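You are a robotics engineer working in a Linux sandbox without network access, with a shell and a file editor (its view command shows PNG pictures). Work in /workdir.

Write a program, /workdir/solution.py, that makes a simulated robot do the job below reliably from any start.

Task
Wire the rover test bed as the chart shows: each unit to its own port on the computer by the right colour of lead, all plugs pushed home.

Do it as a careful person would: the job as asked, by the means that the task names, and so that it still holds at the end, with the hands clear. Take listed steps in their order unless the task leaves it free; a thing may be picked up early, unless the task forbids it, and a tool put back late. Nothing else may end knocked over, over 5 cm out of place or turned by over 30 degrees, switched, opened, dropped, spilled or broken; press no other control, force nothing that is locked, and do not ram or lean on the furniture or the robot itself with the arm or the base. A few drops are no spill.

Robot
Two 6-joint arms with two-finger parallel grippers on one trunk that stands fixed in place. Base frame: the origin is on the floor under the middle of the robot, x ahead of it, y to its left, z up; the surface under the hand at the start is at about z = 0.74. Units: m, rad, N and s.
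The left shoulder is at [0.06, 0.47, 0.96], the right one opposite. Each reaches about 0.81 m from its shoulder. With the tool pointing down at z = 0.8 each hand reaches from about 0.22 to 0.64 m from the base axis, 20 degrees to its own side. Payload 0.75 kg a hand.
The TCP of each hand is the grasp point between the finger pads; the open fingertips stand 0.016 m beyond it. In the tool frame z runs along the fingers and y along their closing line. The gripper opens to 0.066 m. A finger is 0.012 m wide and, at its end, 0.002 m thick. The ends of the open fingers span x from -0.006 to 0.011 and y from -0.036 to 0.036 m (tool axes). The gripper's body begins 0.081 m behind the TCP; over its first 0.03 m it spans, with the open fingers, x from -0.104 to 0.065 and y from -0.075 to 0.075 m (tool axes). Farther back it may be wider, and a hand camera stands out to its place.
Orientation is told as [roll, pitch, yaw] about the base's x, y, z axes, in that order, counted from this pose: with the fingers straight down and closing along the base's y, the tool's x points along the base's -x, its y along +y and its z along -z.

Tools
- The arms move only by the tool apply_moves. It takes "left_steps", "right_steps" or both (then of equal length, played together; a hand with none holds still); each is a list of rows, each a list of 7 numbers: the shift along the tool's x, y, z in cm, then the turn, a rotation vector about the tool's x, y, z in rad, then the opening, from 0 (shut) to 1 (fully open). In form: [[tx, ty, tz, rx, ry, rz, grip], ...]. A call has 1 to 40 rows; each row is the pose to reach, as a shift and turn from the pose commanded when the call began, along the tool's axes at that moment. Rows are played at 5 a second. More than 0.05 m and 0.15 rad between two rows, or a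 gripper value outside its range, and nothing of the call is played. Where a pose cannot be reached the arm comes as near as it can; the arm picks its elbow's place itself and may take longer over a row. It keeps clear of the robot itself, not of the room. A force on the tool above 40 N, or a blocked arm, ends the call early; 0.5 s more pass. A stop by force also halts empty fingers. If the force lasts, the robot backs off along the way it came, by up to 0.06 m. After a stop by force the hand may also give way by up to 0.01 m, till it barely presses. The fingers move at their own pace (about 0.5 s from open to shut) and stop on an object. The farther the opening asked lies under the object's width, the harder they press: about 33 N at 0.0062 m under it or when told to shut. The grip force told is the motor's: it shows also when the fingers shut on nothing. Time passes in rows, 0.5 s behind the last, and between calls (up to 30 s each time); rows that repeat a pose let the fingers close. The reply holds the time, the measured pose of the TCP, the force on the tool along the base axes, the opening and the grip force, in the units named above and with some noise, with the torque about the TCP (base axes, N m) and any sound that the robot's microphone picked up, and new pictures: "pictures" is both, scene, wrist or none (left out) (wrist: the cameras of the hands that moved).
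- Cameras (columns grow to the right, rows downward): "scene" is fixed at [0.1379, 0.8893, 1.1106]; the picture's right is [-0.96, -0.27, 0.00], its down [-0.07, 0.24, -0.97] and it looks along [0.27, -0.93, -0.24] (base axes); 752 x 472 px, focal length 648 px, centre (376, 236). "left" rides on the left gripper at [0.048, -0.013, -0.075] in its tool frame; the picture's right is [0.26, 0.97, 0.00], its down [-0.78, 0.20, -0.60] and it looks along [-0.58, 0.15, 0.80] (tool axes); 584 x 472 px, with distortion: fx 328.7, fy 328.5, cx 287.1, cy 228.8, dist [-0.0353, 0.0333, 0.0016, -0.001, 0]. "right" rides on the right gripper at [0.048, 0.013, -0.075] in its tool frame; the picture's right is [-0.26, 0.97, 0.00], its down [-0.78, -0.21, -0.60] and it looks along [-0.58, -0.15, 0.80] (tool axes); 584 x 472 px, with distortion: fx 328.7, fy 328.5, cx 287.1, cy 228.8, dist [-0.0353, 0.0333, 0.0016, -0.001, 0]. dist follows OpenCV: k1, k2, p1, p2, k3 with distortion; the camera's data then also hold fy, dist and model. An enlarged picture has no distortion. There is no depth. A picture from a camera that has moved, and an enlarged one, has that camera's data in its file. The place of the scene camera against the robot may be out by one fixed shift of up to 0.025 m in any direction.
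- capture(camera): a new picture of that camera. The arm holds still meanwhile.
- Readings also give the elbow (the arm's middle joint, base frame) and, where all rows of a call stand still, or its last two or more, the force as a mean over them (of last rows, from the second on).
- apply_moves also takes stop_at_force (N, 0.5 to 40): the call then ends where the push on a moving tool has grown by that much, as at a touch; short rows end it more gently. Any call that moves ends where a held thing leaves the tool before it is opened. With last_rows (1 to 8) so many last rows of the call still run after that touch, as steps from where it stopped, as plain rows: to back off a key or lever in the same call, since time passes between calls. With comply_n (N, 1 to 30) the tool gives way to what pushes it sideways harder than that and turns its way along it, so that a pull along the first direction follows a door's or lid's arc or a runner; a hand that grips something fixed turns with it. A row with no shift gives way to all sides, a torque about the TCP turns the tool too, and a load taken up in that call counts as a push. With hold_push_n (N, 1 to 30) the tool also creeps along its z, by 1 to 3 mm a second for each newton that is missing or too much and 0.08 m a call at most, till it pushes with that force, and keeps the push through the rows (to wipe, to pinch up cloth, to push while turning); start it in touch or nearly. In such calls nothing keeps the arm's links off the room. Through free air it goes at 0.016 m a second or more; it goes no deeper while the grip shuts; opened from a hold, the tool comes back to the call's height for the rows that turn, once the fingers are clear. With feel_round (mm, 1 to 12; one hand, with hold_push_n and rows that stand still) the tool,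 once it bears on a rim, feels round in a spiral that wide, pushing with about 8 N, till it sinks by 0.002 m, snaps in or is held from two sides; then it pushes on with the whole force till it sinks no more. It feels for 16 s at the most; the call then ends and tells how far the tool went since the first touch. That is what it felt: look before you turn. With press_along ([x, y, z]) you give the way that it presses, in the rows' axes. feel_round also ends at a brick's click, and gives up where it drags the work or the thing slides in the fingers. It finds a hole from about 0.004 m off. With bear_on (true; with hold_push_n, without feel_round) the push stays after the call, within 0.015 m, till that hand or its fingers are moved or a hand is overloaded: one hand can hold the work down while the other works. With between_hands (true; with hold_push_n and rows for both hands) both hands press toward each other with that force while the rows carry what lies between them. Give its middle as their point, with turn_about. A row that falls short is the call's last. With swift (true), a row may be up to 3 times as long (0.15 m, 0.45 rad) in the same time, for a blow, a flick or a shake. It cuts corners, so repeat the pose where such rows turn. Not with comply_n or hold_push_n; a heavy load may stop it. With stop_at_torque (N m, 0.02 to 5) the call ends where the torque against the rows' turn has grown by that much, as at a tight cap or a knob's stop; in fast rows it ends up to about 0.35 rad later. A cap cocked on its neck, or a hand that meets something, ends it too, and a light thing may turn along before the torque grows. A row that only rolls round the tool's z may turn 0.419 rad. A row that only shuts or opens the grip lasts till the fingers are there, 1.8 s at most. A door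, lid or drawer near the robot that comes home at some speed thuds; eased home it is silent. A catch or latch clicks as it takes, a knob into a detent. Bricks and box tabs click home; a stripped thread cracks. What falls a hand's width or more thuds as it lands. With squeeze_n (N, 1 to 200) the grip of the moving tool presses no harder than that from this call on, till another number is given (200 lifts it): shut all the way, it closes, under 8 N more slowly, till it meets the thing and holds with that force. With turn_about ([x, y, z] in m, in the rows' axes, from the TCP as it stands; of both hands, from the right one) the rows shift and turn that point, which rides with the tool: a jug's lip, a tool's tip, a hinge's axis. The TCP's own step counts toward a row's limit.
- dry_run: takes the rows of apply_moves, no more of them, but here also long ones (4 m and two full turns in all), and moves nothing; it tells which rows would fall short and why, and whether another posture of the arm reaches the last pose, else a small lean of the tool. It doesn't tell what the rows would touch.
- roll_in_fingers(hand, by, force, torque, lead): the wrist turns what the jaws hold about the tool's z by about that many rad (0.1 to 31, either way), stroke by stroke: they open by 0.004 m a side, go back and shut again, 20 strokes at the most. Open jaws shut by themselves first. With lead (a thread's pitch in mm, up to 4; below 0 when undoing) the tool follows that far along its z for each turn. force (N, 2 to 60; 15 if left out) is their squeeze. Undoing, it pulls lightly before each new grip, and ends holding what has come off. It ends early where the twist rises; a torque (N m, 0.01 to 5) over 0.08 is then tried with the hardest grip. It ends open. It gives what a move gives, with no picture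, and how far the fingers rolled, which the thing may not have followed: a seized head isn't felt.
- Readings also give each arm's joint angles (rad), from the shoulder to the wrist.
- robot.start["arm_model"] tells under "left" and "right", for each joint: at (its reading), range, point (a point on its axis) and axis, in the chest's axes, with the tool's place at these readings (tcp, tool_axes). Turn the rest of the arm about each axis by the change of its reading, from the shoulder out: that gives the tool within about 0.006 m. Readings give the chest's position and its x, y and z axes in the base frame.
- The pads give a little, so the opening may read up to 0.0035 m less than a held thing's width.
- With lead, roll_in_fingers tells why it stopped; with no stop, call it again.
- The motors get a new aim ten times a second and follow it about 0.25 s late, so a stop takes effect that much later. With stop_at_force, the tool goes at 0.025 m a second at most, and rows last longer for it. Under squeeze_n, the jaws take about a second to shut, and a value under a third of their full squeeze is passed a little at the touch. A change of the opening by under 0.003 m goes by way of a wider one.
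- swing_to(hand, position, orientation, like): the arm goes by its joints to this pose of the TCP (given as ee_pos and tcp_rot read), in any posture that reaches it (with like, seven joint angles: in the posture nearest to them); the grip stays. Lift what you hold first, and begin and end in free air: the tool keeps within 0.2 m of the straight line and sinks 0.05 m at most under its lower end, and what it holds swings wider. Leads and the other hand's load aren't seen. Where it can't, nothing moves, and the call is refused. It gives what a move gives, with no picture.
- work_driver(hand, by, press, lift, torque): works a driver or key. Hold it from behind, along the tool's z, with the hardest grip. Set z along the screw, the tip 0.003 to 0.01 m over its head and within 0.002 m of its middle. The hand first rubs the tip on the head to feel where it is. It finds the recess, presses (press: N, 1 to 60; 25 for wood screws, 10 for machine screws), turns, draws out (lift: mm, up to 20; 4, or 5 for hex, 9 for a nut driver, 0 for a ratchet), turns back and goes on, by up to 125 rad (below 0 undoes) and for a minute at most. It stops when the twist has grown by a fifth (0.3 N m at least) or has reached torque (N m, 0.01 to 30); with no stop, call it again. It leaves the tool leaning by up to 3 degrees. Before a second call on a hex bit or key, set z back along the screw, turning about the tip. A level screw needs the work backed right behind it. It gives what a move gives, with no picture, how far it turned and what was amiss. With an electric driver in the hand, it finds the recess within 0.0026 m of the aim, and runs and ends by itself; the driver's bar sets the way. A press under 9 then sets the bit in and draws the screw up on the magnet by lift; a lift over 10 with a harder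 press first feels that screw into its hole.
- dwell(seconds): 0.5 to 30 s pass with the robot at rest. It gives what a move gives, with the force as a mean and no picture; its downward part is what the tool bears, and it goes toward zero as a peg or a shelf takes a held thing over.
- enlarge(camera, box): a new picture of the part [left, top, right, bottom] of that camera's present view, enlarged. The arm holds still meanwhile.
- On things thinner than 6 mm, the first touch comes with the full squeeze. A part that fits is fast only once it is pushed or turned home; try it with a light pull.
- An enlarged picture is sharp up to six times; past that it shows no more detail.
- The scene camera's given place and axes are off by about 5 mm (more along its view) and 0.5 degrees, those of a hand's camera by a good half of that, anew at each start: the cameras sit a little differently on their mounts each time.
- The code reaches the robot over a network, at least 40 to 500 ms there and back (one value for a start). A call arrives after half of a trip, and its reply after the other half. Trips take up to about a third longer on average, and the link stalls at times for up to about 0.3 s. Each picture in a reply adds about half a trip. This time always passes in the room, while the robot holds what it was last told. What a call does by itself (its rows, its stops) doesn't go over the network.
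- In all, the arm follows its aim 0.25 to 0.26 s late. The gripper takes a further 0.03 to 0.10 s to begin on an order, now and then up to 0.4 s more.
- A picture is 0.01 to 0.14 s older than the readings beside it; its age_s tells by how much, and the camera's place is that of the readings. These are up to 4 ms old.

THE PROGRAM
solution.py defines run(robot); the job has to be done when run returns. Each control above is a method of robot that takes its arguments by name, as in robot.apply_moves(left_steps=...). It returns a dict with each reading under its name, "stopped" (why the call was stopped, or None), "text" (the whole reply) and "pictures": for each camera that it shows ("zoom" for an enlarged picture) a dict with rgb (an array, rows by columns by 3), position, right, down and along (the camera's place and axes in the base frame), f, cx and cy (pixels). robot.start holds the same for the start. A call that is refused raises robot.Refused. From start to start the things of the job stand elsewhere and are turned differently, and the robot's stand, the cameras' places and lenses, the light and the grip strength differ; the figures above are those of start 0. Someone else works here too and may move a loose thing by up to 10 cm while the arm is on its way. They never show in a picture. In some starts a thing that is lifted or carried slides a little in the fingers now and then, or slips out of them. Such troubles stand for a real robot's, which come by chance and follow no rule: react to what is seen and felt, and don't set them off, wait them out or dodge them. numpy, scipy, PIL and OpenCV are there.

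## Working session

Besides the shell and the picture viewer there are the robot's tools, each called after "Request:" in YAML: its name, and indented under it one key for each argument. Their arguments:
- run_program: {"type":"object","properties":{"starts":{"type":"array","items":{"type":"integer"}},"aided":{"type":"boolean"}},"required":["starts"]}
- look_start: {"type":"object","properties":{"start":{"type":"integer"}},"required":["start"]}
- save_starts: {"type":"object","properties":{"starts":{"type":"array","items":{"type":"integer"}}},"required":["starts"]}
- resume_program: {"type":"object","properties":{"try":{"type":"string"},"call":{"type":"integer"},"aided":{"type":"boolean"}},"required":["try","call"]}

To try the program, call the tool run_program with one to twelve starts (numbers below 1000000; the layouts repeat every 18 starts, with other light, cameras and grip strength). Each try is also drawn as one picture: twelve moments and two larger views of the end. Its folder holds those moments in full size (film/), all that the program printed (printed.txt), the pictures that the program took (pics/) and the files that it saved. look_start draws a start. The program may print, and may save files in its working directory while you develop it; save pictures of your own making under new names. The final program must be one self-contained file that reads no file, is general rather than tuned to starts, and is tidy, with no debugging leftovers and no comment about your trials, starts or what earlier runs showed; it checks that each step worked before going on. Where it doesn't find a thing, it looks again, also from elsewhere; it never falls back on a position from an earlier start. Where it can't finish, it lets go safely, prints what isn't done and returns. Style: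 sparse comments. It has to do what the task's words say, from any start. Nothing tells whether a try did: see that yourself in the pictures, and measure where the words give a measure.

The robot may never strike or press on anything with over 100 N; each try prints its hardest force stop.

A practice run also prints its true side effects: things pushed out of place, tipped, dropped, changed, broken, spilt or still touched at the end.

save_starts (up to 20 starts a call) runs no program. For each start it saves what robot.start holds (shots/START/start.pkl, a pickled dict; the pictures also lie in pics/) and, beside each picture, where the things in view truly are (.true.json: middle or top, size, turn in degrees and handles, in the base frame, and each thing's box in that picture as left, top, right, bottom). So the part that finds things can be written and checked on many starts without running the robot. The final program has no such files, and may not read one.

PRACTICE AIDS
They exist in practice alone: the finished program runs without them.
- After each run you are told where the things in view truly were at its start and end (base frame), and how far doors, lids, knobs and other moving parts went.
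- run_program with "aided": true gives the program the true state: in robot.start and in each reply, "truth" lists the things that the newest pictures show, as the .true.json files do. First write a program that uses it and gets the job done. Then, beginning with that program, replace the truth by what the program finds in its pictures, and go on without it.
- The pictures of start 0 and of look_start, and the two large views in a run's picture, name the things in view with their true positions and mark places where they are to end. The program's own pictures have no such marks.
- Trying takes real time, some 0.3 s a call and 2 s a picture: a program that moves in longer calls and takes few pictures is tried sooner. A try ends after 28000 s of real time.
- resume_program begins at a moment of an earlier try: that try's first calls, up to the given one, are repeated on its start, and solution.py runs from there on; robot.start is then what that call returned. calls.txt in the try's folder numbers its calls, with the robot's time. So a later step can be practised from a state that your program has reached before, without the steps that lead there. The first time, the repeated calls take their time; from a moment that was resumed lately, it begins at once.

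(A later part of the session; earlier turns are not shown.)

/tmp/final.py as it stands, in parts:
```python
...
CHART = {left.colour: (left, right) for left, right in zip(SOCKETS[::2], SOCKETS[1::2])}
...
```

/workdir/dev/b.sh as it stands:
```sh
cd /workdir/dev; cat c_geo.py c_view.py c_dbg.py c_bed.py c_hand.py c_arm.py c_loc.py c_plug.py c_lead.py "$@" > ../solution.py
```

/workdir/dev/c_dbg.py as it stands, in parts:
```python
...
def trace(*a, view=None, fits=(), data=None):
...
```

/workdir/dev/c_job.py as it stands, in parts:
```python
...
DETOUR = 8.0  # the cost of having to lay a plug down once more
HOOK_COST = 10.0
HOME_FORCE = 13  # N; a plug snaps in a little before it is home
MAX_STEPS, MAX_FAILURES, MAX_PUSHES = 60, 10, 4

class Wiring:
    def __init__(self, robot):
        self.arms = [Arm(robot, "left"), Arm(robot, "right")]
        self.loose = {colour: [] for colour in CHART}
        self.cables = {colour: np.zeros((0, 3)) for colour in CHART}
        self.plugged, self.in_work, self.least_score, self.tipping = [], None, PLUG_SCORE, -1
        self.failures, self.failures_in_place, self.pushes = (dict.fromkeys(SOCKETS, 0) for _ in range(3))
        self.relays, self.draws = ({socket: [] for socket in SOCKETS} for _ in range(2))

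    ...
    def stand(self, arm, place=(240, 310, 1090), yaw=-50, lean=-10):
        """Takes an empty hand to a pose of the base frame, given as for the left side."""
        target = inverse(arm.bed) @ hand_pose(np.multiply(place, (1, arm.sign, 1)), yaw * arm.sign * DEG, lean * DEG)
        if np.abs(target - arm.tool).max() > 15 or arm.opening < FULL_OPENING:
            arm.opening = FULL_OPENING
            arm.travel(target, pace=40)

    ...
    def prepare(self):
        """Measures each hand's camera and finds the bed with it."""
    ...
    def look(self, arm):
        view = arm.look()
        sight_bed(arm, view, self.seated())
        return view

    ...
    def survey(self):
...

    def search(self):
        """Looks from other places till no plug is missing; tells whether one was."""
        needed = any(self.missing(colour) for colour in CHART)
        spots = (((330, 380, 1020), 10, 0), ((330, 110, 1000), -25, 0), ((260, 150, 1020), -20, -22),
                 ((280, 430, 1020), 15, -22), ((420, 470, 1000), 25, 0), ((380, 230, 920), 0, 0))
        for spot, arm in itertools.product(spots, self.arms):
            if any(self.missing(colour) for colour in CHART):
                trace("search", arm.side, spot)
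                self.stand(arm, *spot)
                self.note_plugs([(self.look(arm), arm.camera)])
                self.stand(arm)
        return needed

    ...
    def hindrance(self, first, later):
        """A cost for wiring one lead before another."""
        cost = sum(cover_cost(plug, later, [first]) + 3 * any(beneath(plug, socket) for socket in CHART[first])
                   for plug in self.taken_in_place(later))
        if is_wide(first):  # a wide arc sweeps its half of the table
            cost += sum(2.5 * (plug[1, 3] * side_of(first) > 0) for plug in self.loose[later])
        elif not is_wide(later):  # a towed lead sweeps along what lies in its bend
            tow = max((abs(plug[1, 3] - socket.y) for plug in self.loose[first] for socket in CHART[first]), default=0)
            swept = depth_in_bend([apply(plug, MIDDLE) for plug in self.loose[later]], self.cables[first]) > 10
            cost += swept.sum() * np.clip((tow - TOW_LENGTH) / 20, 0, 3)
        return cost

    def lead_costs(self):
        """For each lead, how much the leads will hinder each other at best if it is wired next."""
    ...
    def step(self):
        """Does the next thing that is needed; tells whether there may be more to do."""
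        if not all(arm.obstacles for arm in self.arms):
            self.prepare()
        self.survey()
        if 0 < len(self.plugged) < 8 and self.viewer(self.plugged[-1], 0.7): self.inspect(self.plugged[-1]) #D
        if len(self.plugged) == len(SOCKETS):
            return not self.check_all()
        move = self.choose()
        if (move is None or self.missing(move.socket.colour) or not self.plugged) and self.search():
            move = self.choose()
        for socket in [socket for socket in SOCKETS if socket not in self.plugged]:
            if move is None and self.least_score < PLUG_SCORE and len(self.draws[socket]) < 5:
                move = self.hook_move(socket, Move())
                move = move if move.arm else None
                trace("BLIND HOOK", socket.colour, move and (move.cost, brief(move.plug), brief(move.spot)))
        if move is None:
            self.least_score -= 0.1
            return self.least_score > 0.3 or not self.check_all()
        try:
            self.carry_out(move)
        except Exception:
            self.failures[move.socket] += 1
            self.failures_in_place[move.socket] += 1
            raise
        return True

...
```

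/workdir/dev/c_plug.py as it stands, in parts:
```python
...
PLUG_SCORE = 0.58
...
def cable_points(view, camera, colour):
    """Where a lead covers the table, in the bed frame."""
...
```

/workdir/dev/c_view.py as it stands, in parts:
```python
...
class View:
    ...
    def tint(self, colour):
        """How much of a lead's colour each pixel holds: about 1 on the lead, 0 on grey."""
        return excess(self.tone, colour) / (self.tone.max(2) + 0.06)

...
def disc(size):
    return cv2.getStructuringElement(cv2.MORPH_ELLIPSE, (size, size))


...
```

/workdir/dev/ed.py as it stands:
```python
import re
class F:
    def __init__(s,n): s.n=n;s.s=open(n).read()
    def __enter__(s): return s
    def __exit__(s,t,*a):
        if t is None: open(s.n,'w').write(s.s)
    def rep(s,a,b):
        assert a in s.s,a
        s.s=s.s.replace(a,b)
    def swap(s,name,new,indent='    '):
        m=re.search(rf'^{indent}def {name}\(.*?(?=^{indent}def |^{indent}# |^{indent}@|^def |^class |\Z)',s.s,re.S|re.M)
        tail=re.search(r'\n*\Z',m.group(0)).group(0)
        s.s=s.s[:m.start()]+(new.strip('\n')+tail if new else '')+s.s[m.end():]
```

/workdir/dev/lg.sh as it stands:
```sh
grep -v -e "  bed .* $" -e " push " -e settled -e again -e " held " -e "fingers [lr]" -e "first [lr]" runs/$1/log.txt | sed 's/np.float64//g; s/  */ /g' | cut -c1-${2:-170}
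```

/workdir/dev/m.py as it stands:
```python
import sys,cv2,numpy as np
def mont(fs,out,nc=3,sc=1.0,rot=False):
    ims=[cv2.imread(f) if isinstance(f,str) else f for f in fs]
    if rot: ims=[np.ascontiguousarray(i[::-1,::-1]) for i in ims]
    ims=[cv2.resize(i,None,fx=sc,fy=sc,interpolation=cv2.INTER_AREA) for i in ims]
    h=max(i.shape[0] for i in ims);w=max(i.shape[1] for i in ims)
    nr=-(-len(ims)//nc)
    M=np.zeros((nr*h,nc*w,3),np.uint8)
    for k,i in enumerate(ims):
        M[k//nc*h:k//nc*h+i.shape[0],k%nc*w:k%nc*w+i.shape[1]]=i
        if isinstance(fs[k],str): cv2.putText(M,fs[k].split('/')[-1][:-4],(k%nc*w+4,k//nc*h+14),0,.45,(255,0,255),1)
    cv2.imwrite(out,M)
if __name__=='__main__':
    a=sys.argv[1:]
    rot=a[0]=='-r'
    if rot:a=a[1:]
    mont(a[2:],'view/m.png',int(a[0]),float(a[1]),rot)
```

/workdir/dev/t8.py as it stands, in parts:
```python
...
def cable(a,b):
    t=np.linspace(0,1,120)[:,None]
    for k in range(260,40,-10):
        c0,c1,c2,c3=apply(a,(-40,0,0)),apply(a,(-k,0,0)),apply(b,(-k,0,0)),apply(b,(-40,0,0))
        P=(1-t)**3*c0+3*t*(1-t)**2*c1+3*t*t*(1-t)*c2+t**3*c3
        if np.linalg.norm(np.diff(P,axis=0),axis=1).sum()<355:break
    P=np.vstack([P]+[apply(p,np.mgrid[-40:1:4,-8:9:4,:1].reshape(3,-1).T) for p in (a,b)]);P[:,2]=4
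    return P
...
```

View /workdir/view/m.png

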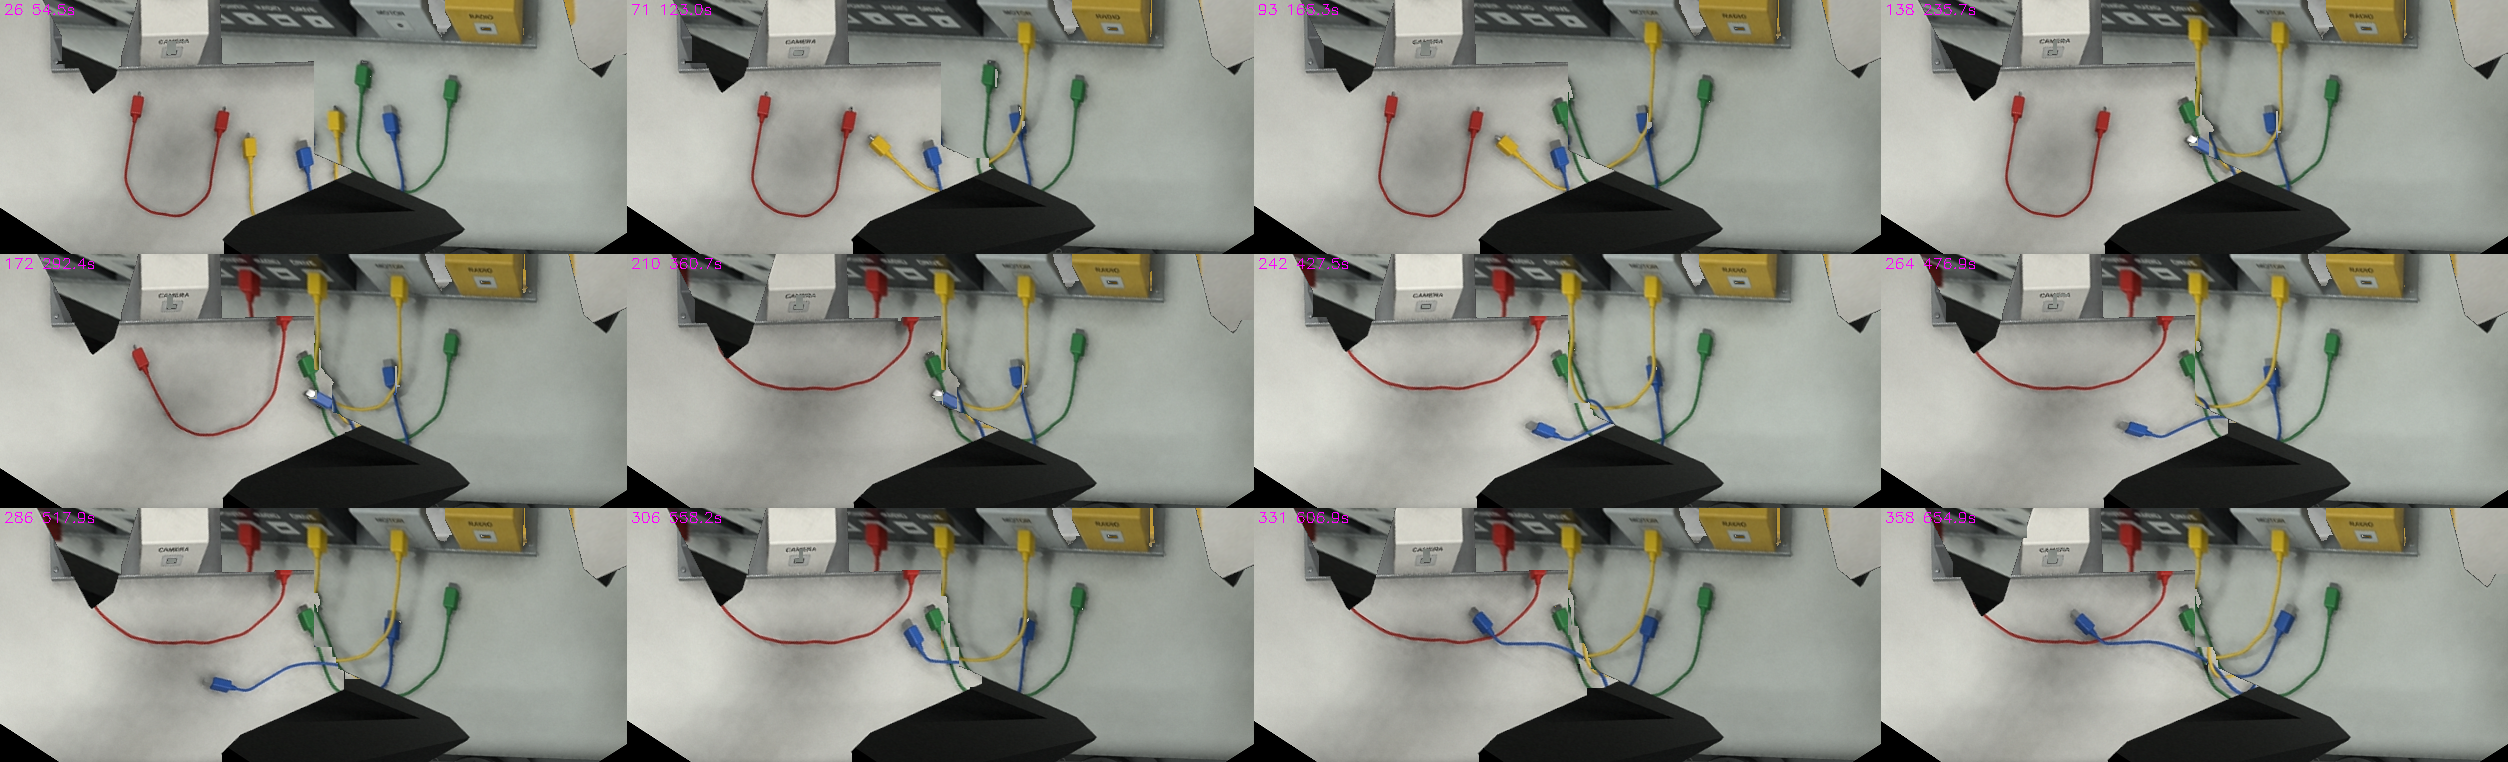

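```bash
cd /workdir; sh dev/lg.sh 037_start144 150 | grep "plan\|TROUBLE\|BLIND" | sed -n 6,34p; python3 dev/ov.py 037_start144 5 16 4
```

```text
 plan blue 180 left 0.08 lean 30 twist 0 (-115,-39,47) None 
 TROUBLE another lead came up with the plug
 plan blue 180 left 0.10 lean 30 twist 0 (-110,-37,32) None 
 TROUBLE the blue plug is not seen well
 plan blue 180 left 26.85 lean 11 twist 0 (-131,-103,-10) (-135,21,-36) CABLE draw 
 plan blue 180 left 0.29 lean 27 twist 0 (-128,-34,-66) None 
 plan blue 69 left 0.06 lean 33 twist 0 (-123,-70,-81) None 
 TROUBLE another lead came up with the plug
 plan blue 69 left 0.20 lean 27 twist 0 (-117,-68,-64) None 
 TROUBLE another lead came up with the plug
 plan blue 69 left 2.75 lean 0 twist 0 (-178,64,-76) (-209,190,-76) CABLE draw 
 plan blue 69 left 0.29 lean 39 twist 0 (-150,46,-59) None 
 plan green -295 right 0.00 lean 33 twist 0 (-93,-185,-56) None 
 TROUBLE another lead lies between the fingers
 plan green -295 right 0.00 lean 33 twist 0 (-92,-184,-54) None 
 TROUBLE another lead came up with the plug
 plan green -295 left 4.08 lean 11 twist 0 (-199,-63,-85) (-150,10,-99) CABLE draw 
 plan green -23 left 0.00 lean 33 twist 0 (-106,-146,-69) None 
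 plan green -23 left 0.00 lean 33 twist 0 (-104,-148,-67) None 
 BLIND HOOK green ((11.264797777967694), '(-117,20,20)', '(-258,-32,20)')
 plan green -295 left 17.29 lean 11 twist 180 (-146,-15,0) (-271,-15,0) CABLE hook 
 plan green -295 left 17.63 lean 11 twist 180 (-191,-15,0) (-266,-15,0) CABLE hook 
 plan green -295 left 17.80 lean 11 twist 180 (-146,15,0) (-271,15,0) CABLE hook 
 plan green -295 left 18.13 lean 11 twist 180 (-191,15,0) (-266,15,0) CABLE hook 
 plan green -295 left 18.88 lean 11 twist 180 (-191,45,0) (-266,45,0) CABLE hook 
 plan green -295 left 19.01 lean -11 twist 0 (-164,36,-40) (-241,100,-40) CABLE hook 
 plan green -295 left 19.89 lean 11 twist 180 (-116,-15,0) (-266,-15,0) CABLE hook 
 plan green -295 left 20.59 lean 11 twist 180 (-146,-15,0) (-271,-15,0) CABLE hook 
 plan green -295 left 20.63 lean 11 twist 180 (-191,-15,0) (-266,-15,0) CABLE hook 
31
```

View /workdir/view/m.png

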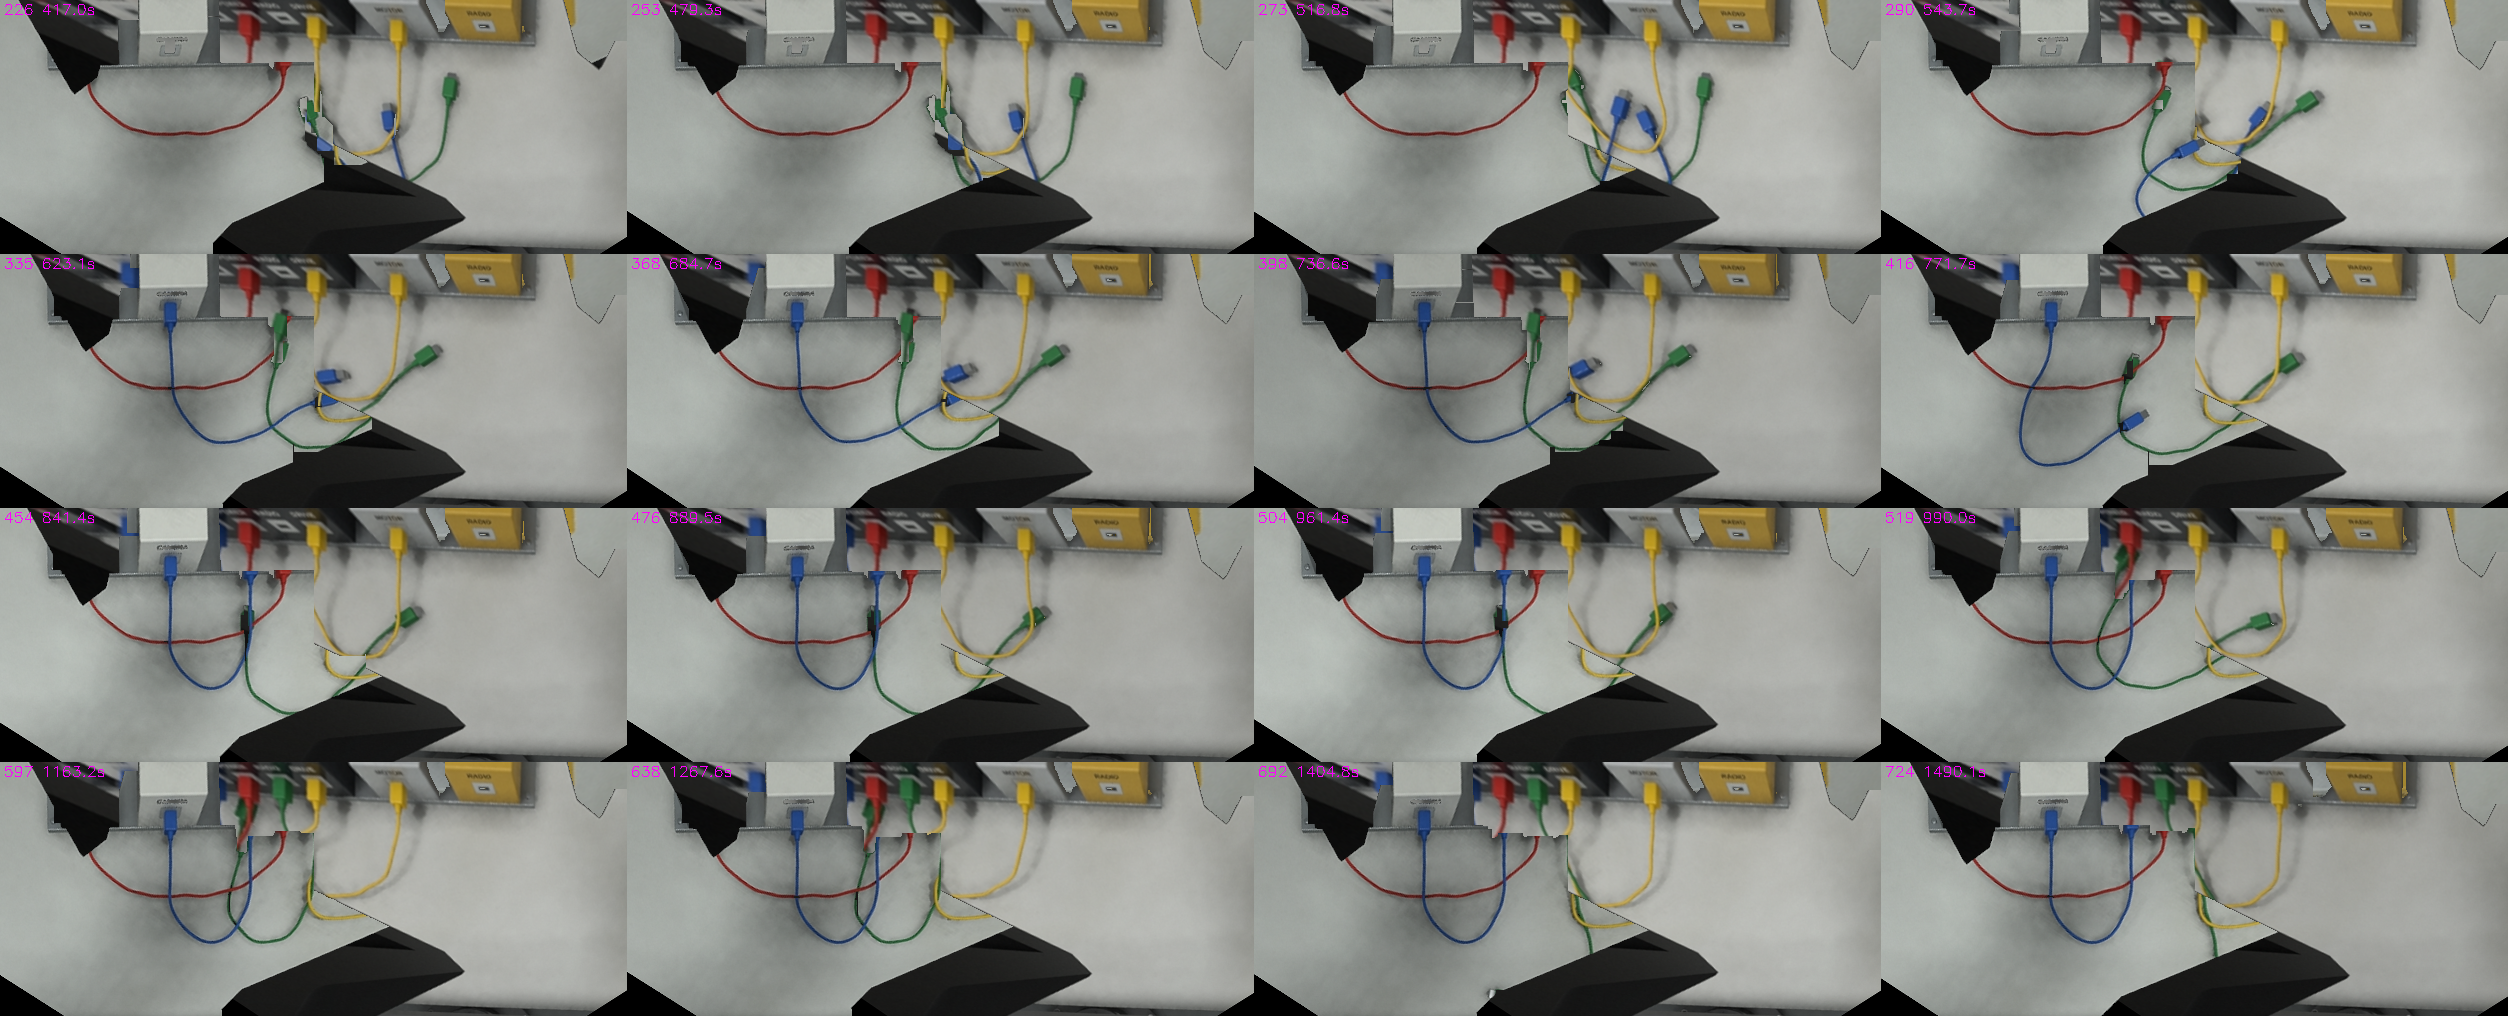

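```bash
cd /workdir/dev; cat > /tmp/e4.py <<'EOF'
import sys; sys.path.insert(0,'.')
from ed import F
with F('c_plug.py') as f:
    f.s=f.s.rstrip('\n')+'''


def meeting_places(cable, other):
    """A point for each stretch where two leads cross or touch."""
    places = []
    for point in cable[KDTree(other).query(cable)[0] < 7]:
        if all(np.linalg.norm(point - place) > 35 for place in places):
            places.append(point)
    return places


def pieces_beside(view, colour, other):
    """How many pieces of a lead's picture border on another lead; the lower of two is cut into more."""
    own, beside = ((view.tint(lead) * view.free > 0.4).astype(np.uint8) for lead in (colour, other))
    _, labels, sizes, _ = cv2.connectedComponentsWithStats(cv2.morphologyEx(own, cv2.MORPH_OPEN, disc(3)))
    beside = cv2.dilate(cv2.morphologyEx(beside, cv2.MORPH_OPEN, disc(5)), disc(15))
    return sum(label > 0 and sizes[label, cv2.CC_STAT_AREA] > 150 for label in np.unique(labels[beside > 0]))


'''
with F('c_job.py') as f:
    f.rep('''    def search(self):
''','''    def note_layers(self):
        """Finds out which lead lies on which."""
        layers = dict.fromkeys(itertools.permutations(CHART, 2), 0)
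        for arm, spot in zip(self.arms, (((300, 90, 1060), -20, -18), ((330, 60, 1060), -20, 0))):
            self.stand(arm, *spot)
            view = self.look(arm)
            cables = {colour: cable_points(view, arm.camera, colour) for colour in CHART}
            trace("  layers", view=view)
            for a, b in itertools.combinations(CHART, 2):
                for place in meeting_places(cables[a], cables[b]):
                    view = arm.look(place, 5)
                    lead = pieces_beside(view, b, a) - pieces_beside(view, a, b)
                    trace("  meet", a, b, place, lead, view=view)
                    layers[a, b] += lead
                    layers[b, a] -= lead
            self.stand(arm)
        self.lying_on = [pair for pair, votes in layers.items() if votes > 0]
        trace("LAYERS", self.lying_on)

    def search(self):
''')
    f.rep('''        return cost

    def lead_costs(self):''','''        return cost + UNDER_COST * ((later, first) in self.lying_on)

    def lead_costs(self):''')
    f.rep('HOOK_COST = 10.0\n','HOOK_COST = 10.0\nUNDER_COST = 6.0  # of wiring a lead while another lies on it\n')
    f.rep('''            self.prepare()
        self.survey()''','''            self.prepare()
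            self.note_layers()
        self.survey()''')
    f.rep('''        self.plugged, self.in_work, self.least_score, self.tipping = [], None, PLUG_SCORE, -1''','''        self.plugged, self.lying_on, self.in_work, self.least_score, self.tipping = [], [], None, PLUG_SCORE, -1''')
EOF
python3 /tmp/e4.py; cat > x6.py <<'EOF'


def run(robot):
    job = Wiring(robot)
    job.prepare(); job.note_layers(); job.survey(); job.search()
    print(job.lying_on)
    pickle.dump((job.loose, job.cables, job.lying_on, [(a.bed, a.errors, a.mount) for a in job.arms]), open("state.pkl", "wb"))
    on, job.lying_on = job.lying_on, []
    print({c: round(float(v), 1) for c, v in job.lead_costs().items()})
    job.lying_on = on
    print({c: round(float(v), 1) for c, v in job.lead_costs().items()})
EOF
sh b.sh c_job.py x6.py; python3 -c "
from scipy.spatial import KDTree; import numpy as np
print(KDTree(np.zeros((0,3))).query(np.ones((2,3))), KDTree(np.ones((2,3))).query(np.zeros((0,3))))"
```

```text
(array([inf, inf]), array([0, 0])) (array([], dtype=float64), array([], dtype=int64))
```

Request:
run_program:
  starts: [0,8,9]
  aided: true

```text
start 0: the program ran to its end; ended at 45 s after 30 calls; force stops 0; side effects: none; picture: runs/038_start0/film.png
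truly, at the start (base frame, m): blue lead middle [0.254, -0.024, 0.746]; blue plug middle [0.343, 0.059, 0.747], turned -80.0 degrees; blue plug middle [0.367, -0.069, 0.747], turned -79.0 degrees; red lead middle [0.314, 0.267, 0.743]; red plug middle [0.426, 0.31, 0.747], turned -102.0 degrees; red plug middle [0.399, 0.183, 0.747], turned -102.0 degrees; green lead middle [0.324, -0.081, 0.743]; green plug middle [0.431, -0.028, 0.747], turned -97.0 degrees; green plug middle [0.416, -0.157, 0.747], turned -97.0 degrees; yellow lead middle [0.261, 0.072, 0.743]; yellow plug middle [0.358, 0.142, 0.747], turned -87.0 degrees; yellow plug middle [0.364, 0.012, 0.747], turned -87.0 degrees
truly, at the end (base frame, m): blue lead middle [0.254, -0.024, 0.746]; blue plug middle [0.343, 0.059, 0.747], turned -80.0 degrees; blue plug middle [0.367, -0.069, 0.747], turned -79.0 degrees; red lead middle [0.314, 0.267, 0.743]; red plug middle [0.426, 0.31, 0.747], turned -102.0 degrees; red plug middle [0.399, 0.183, 0.747], turned -102.0 degrees; green lead middle [0.324, -0.081, 0.743]; green plug middle [0.431, -0.028, 0.747], turned -97.0 degrees; green plug middle [0.416, -0.157, 0.747], turned -97.0 degrees; yellow lead middle [0.261, 0.072, 0.743]; yellow plug middle [0.358, 0.142, 0.747], turned -87.0 degrees; yellow plug middle [0.364, 0.012, 0.747], turned -87.0 degrees
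[('blue', 'yellow'), ('blue', 'green')]
{'red': 30.8, 'blue': 30.2, 'yellow': 28.3, 'green': 34.5}
{'red': 30.8, 'blue': 30.2, 'yellow': 34.3, 'green': 42.4}

start 8: the program ran to its end; ended at 59 s after 37 calls; force stops 0; side effects: none; picture: runs/038_start8/film.png
truly, at the start (base frame, m): blue lead middle [0.372, -0.136, 0.743]; blue plug middle [0.448, -0.064, 0.747], turned -71.0 degrees; blue plug middle [0.491, -0.187, 0.747], turned -71.0 degrees; red lead middle [0.261, 0.133, 0.743]; red plug middle [0.338, 0.224, 0.747], turned -73.0 degrees; red plug middle [0.376, 0.099, 0.747], turned -74.0 degrees; green lead middle [0.317, -0.15, 0.744]; green plug middle [0.438, -0.126, 0.747], turned -114.0 degrees; green plug middle [0.384, -0.245, 0.747], turned -114.0 degrees; yellow lead middle [0.265, 0.003, 0.743]; yellow plug middle [0.379, 0.042, 0.747], turned -104.0 degrees; yellow plug middle [0.347, -0.084, 0.747], turned -104.0 degrees
truly, at the end (base frame, m): blue lead middle [0.372, -0.136, 0.743]; blue plug middle [0.448, -0.064, 0.747], turned -71.0 degrees; blue plug middle [0.491, -0.187, 0.747], turned -71.0 degrees; red lead middle [0.261, 0.133, 0.743]; red plug middle [0.338, 0.224, 0.747], turned -73.0 degrees; red plug middle [0.376, 0.099, 0.747], turned -74.0 degrees; green lead middle [0.317, -0.15, 0.744]; green plug middle [0.438, -0.126, 0.747], turned -114.0 degrees; green plug middle [0.384, -0.245, 0.747], turned -114.0 degrees; yellow lead middle [0.265, 0.003, 0.743]; yellow plug middle [0.379, 0.042, 0.747], turned -104.0 degrees; yellow plug middle [0.347, -0.084, 0.747], turned -104.0 degrees
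[('yellow', 'blue'), ('green', 'blue')]
{'red': 29.2, 'blue': 30.8, 'yellow': 26.7, 'green': 45.5}
{'red': 35.2, 'blue': 42.8, 'yellow': 32.7, 'green': 45.5}

start 9: the program ran to its end; ended at 47 s after 35 calls; force stops 0; side effects: none; picture: runs/038_start9/film.png
truly, at the start (base frame, m): blue lead middle [0.336, -0.146, 0.743]; blue plug middle [0.427, -0.066, 0.747], turned -81.0 degrees; blue plug middle [0.447, -0.194, 0.747], turned -81.0 degrees; red lead middle [0.387, 0.144, 0.744]; red plug middle [0.446, 0.246, 0.747], turned -67.0 degrees; red plug middle [0.511, 0.124, 0.747], turned -68.0 degrees; green lead middle [0.426, -0.44, 0.743]; green plug middle [0.471, -0.329, 0.747], turned -55.0 degrees; green plug middle [0.545, -0.436, 0.747], turned -55.0 degrees; yellow lead middle [0.351, 0.145, 0.743]; yellow plug middle [0.457, 0.193, 0.747], turned -99.0 degrees; yellow plug middle [0.443, 0.064, 0.747], turned -99.0 degrees
truly, at the end (base frame, m): blue lead middle [0.336, -0.146, 0.743]; blue plug middle [0.427, -0.066, 0.747], turned -81.0 degrees; blue plug middle [0.447, -0.194, 0.747], turned -81.0 degrees; red lead middle [0.387, 0.144, 0.744]; red plug middle [0.446, 0.246, 0.747], turned -67.0 degrees; red plug middle [0.511, 0.124, 0.747], turned -68.0 degrees; green lead middle [0.426, -0.44, 0.743]; green plug middle [0.471, -0.329, 0.747], turned -55.0 degrees; green plug middle [0.545, -0.436, 0.747], turned -55.0 degrees; yellow lead middle [0.351, 0.145, 0.743]; yellow plug middle [0.457, 0.193, 0.747], turned -99.0 degrees; yellow plug middle [0.443, 0.064, 0.747], turned -99.0 degrees
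[('red', 'yellow')]
{'red': 41.8, 'blue': 41.4, 'yellow': 25.0, 'green': 43.0}
{'red': 41.8, 'blue': 47.4, 'yellow': 31.0, 'green': 49.0}
```

```bash
cd /workdir; grep -h "meet\|layers" runs/038_start*/log.txt | sed 's/  */ /g'; python3 dev/m.py 7 0.45 $(for s in 0 8 9; do grep "meet\|layers" runs/038_start$s/log.txt | awk -v s=$s '{printf "runs/038_start%s/dbg/%03d.jpg\n", s, substr($1,2)}'; done)
```

```text
#10 layers
#11 meet blue yellow [-268. -56. 4.] 1
#12 meet blue green [-224. -168. 4.] 1
#14 layers
#11 layers
#12 meet red yellow [-272. 88. 4.] 0
#14 layers
#15 meet red yellow [-272. 88. 4.] 0
#16 meet blue yellow [-216. -68. 4.] -1
#17 meet blue yellow [-184. -52. 4.] -1
#18 meet blue green [-224. -84. 4.] -1
#19 meet yellow green [-204. -72. 4.] 0
#11 layers
#12 meet red yellow [-188. 220. 4.] 1
#13 meet red yellow [-160. 104. 4.] 0
#15 layers
#16 meet red yellow [-192. 216. 4.] 1
#17 meet red yellow [-164. 104. 4.] 0
#18 meet red yellow [-160. 232. 4.] 1
```

View /workdir/view/m.png

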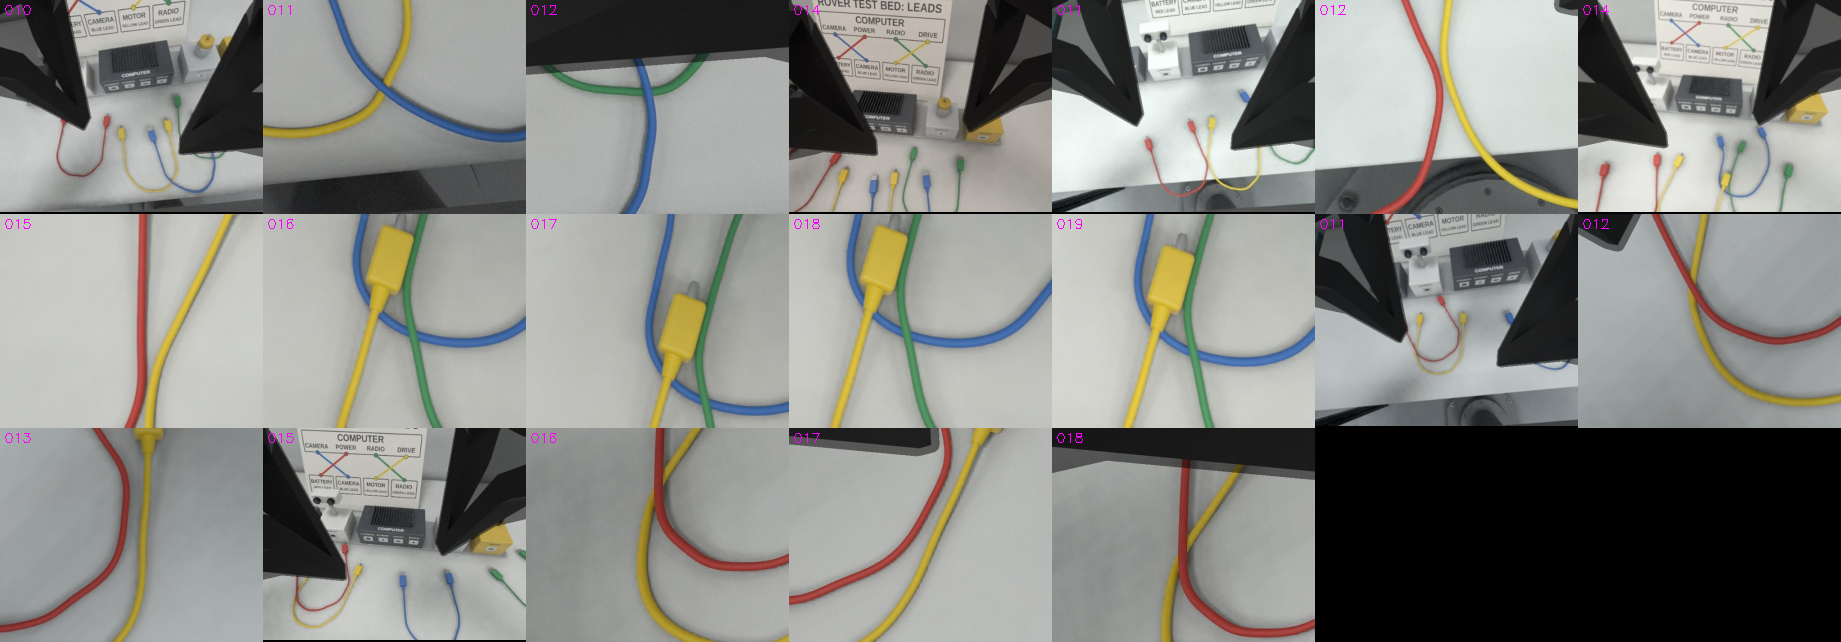

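```bash
cd /workdir/dev; sed -i 's/((330, 60, 1060), -20, 0))/((380, 60, 1060), -20, -18))/' c_job.py; sh b.sh c_job.py x6.py
```

```text
(no output)
```

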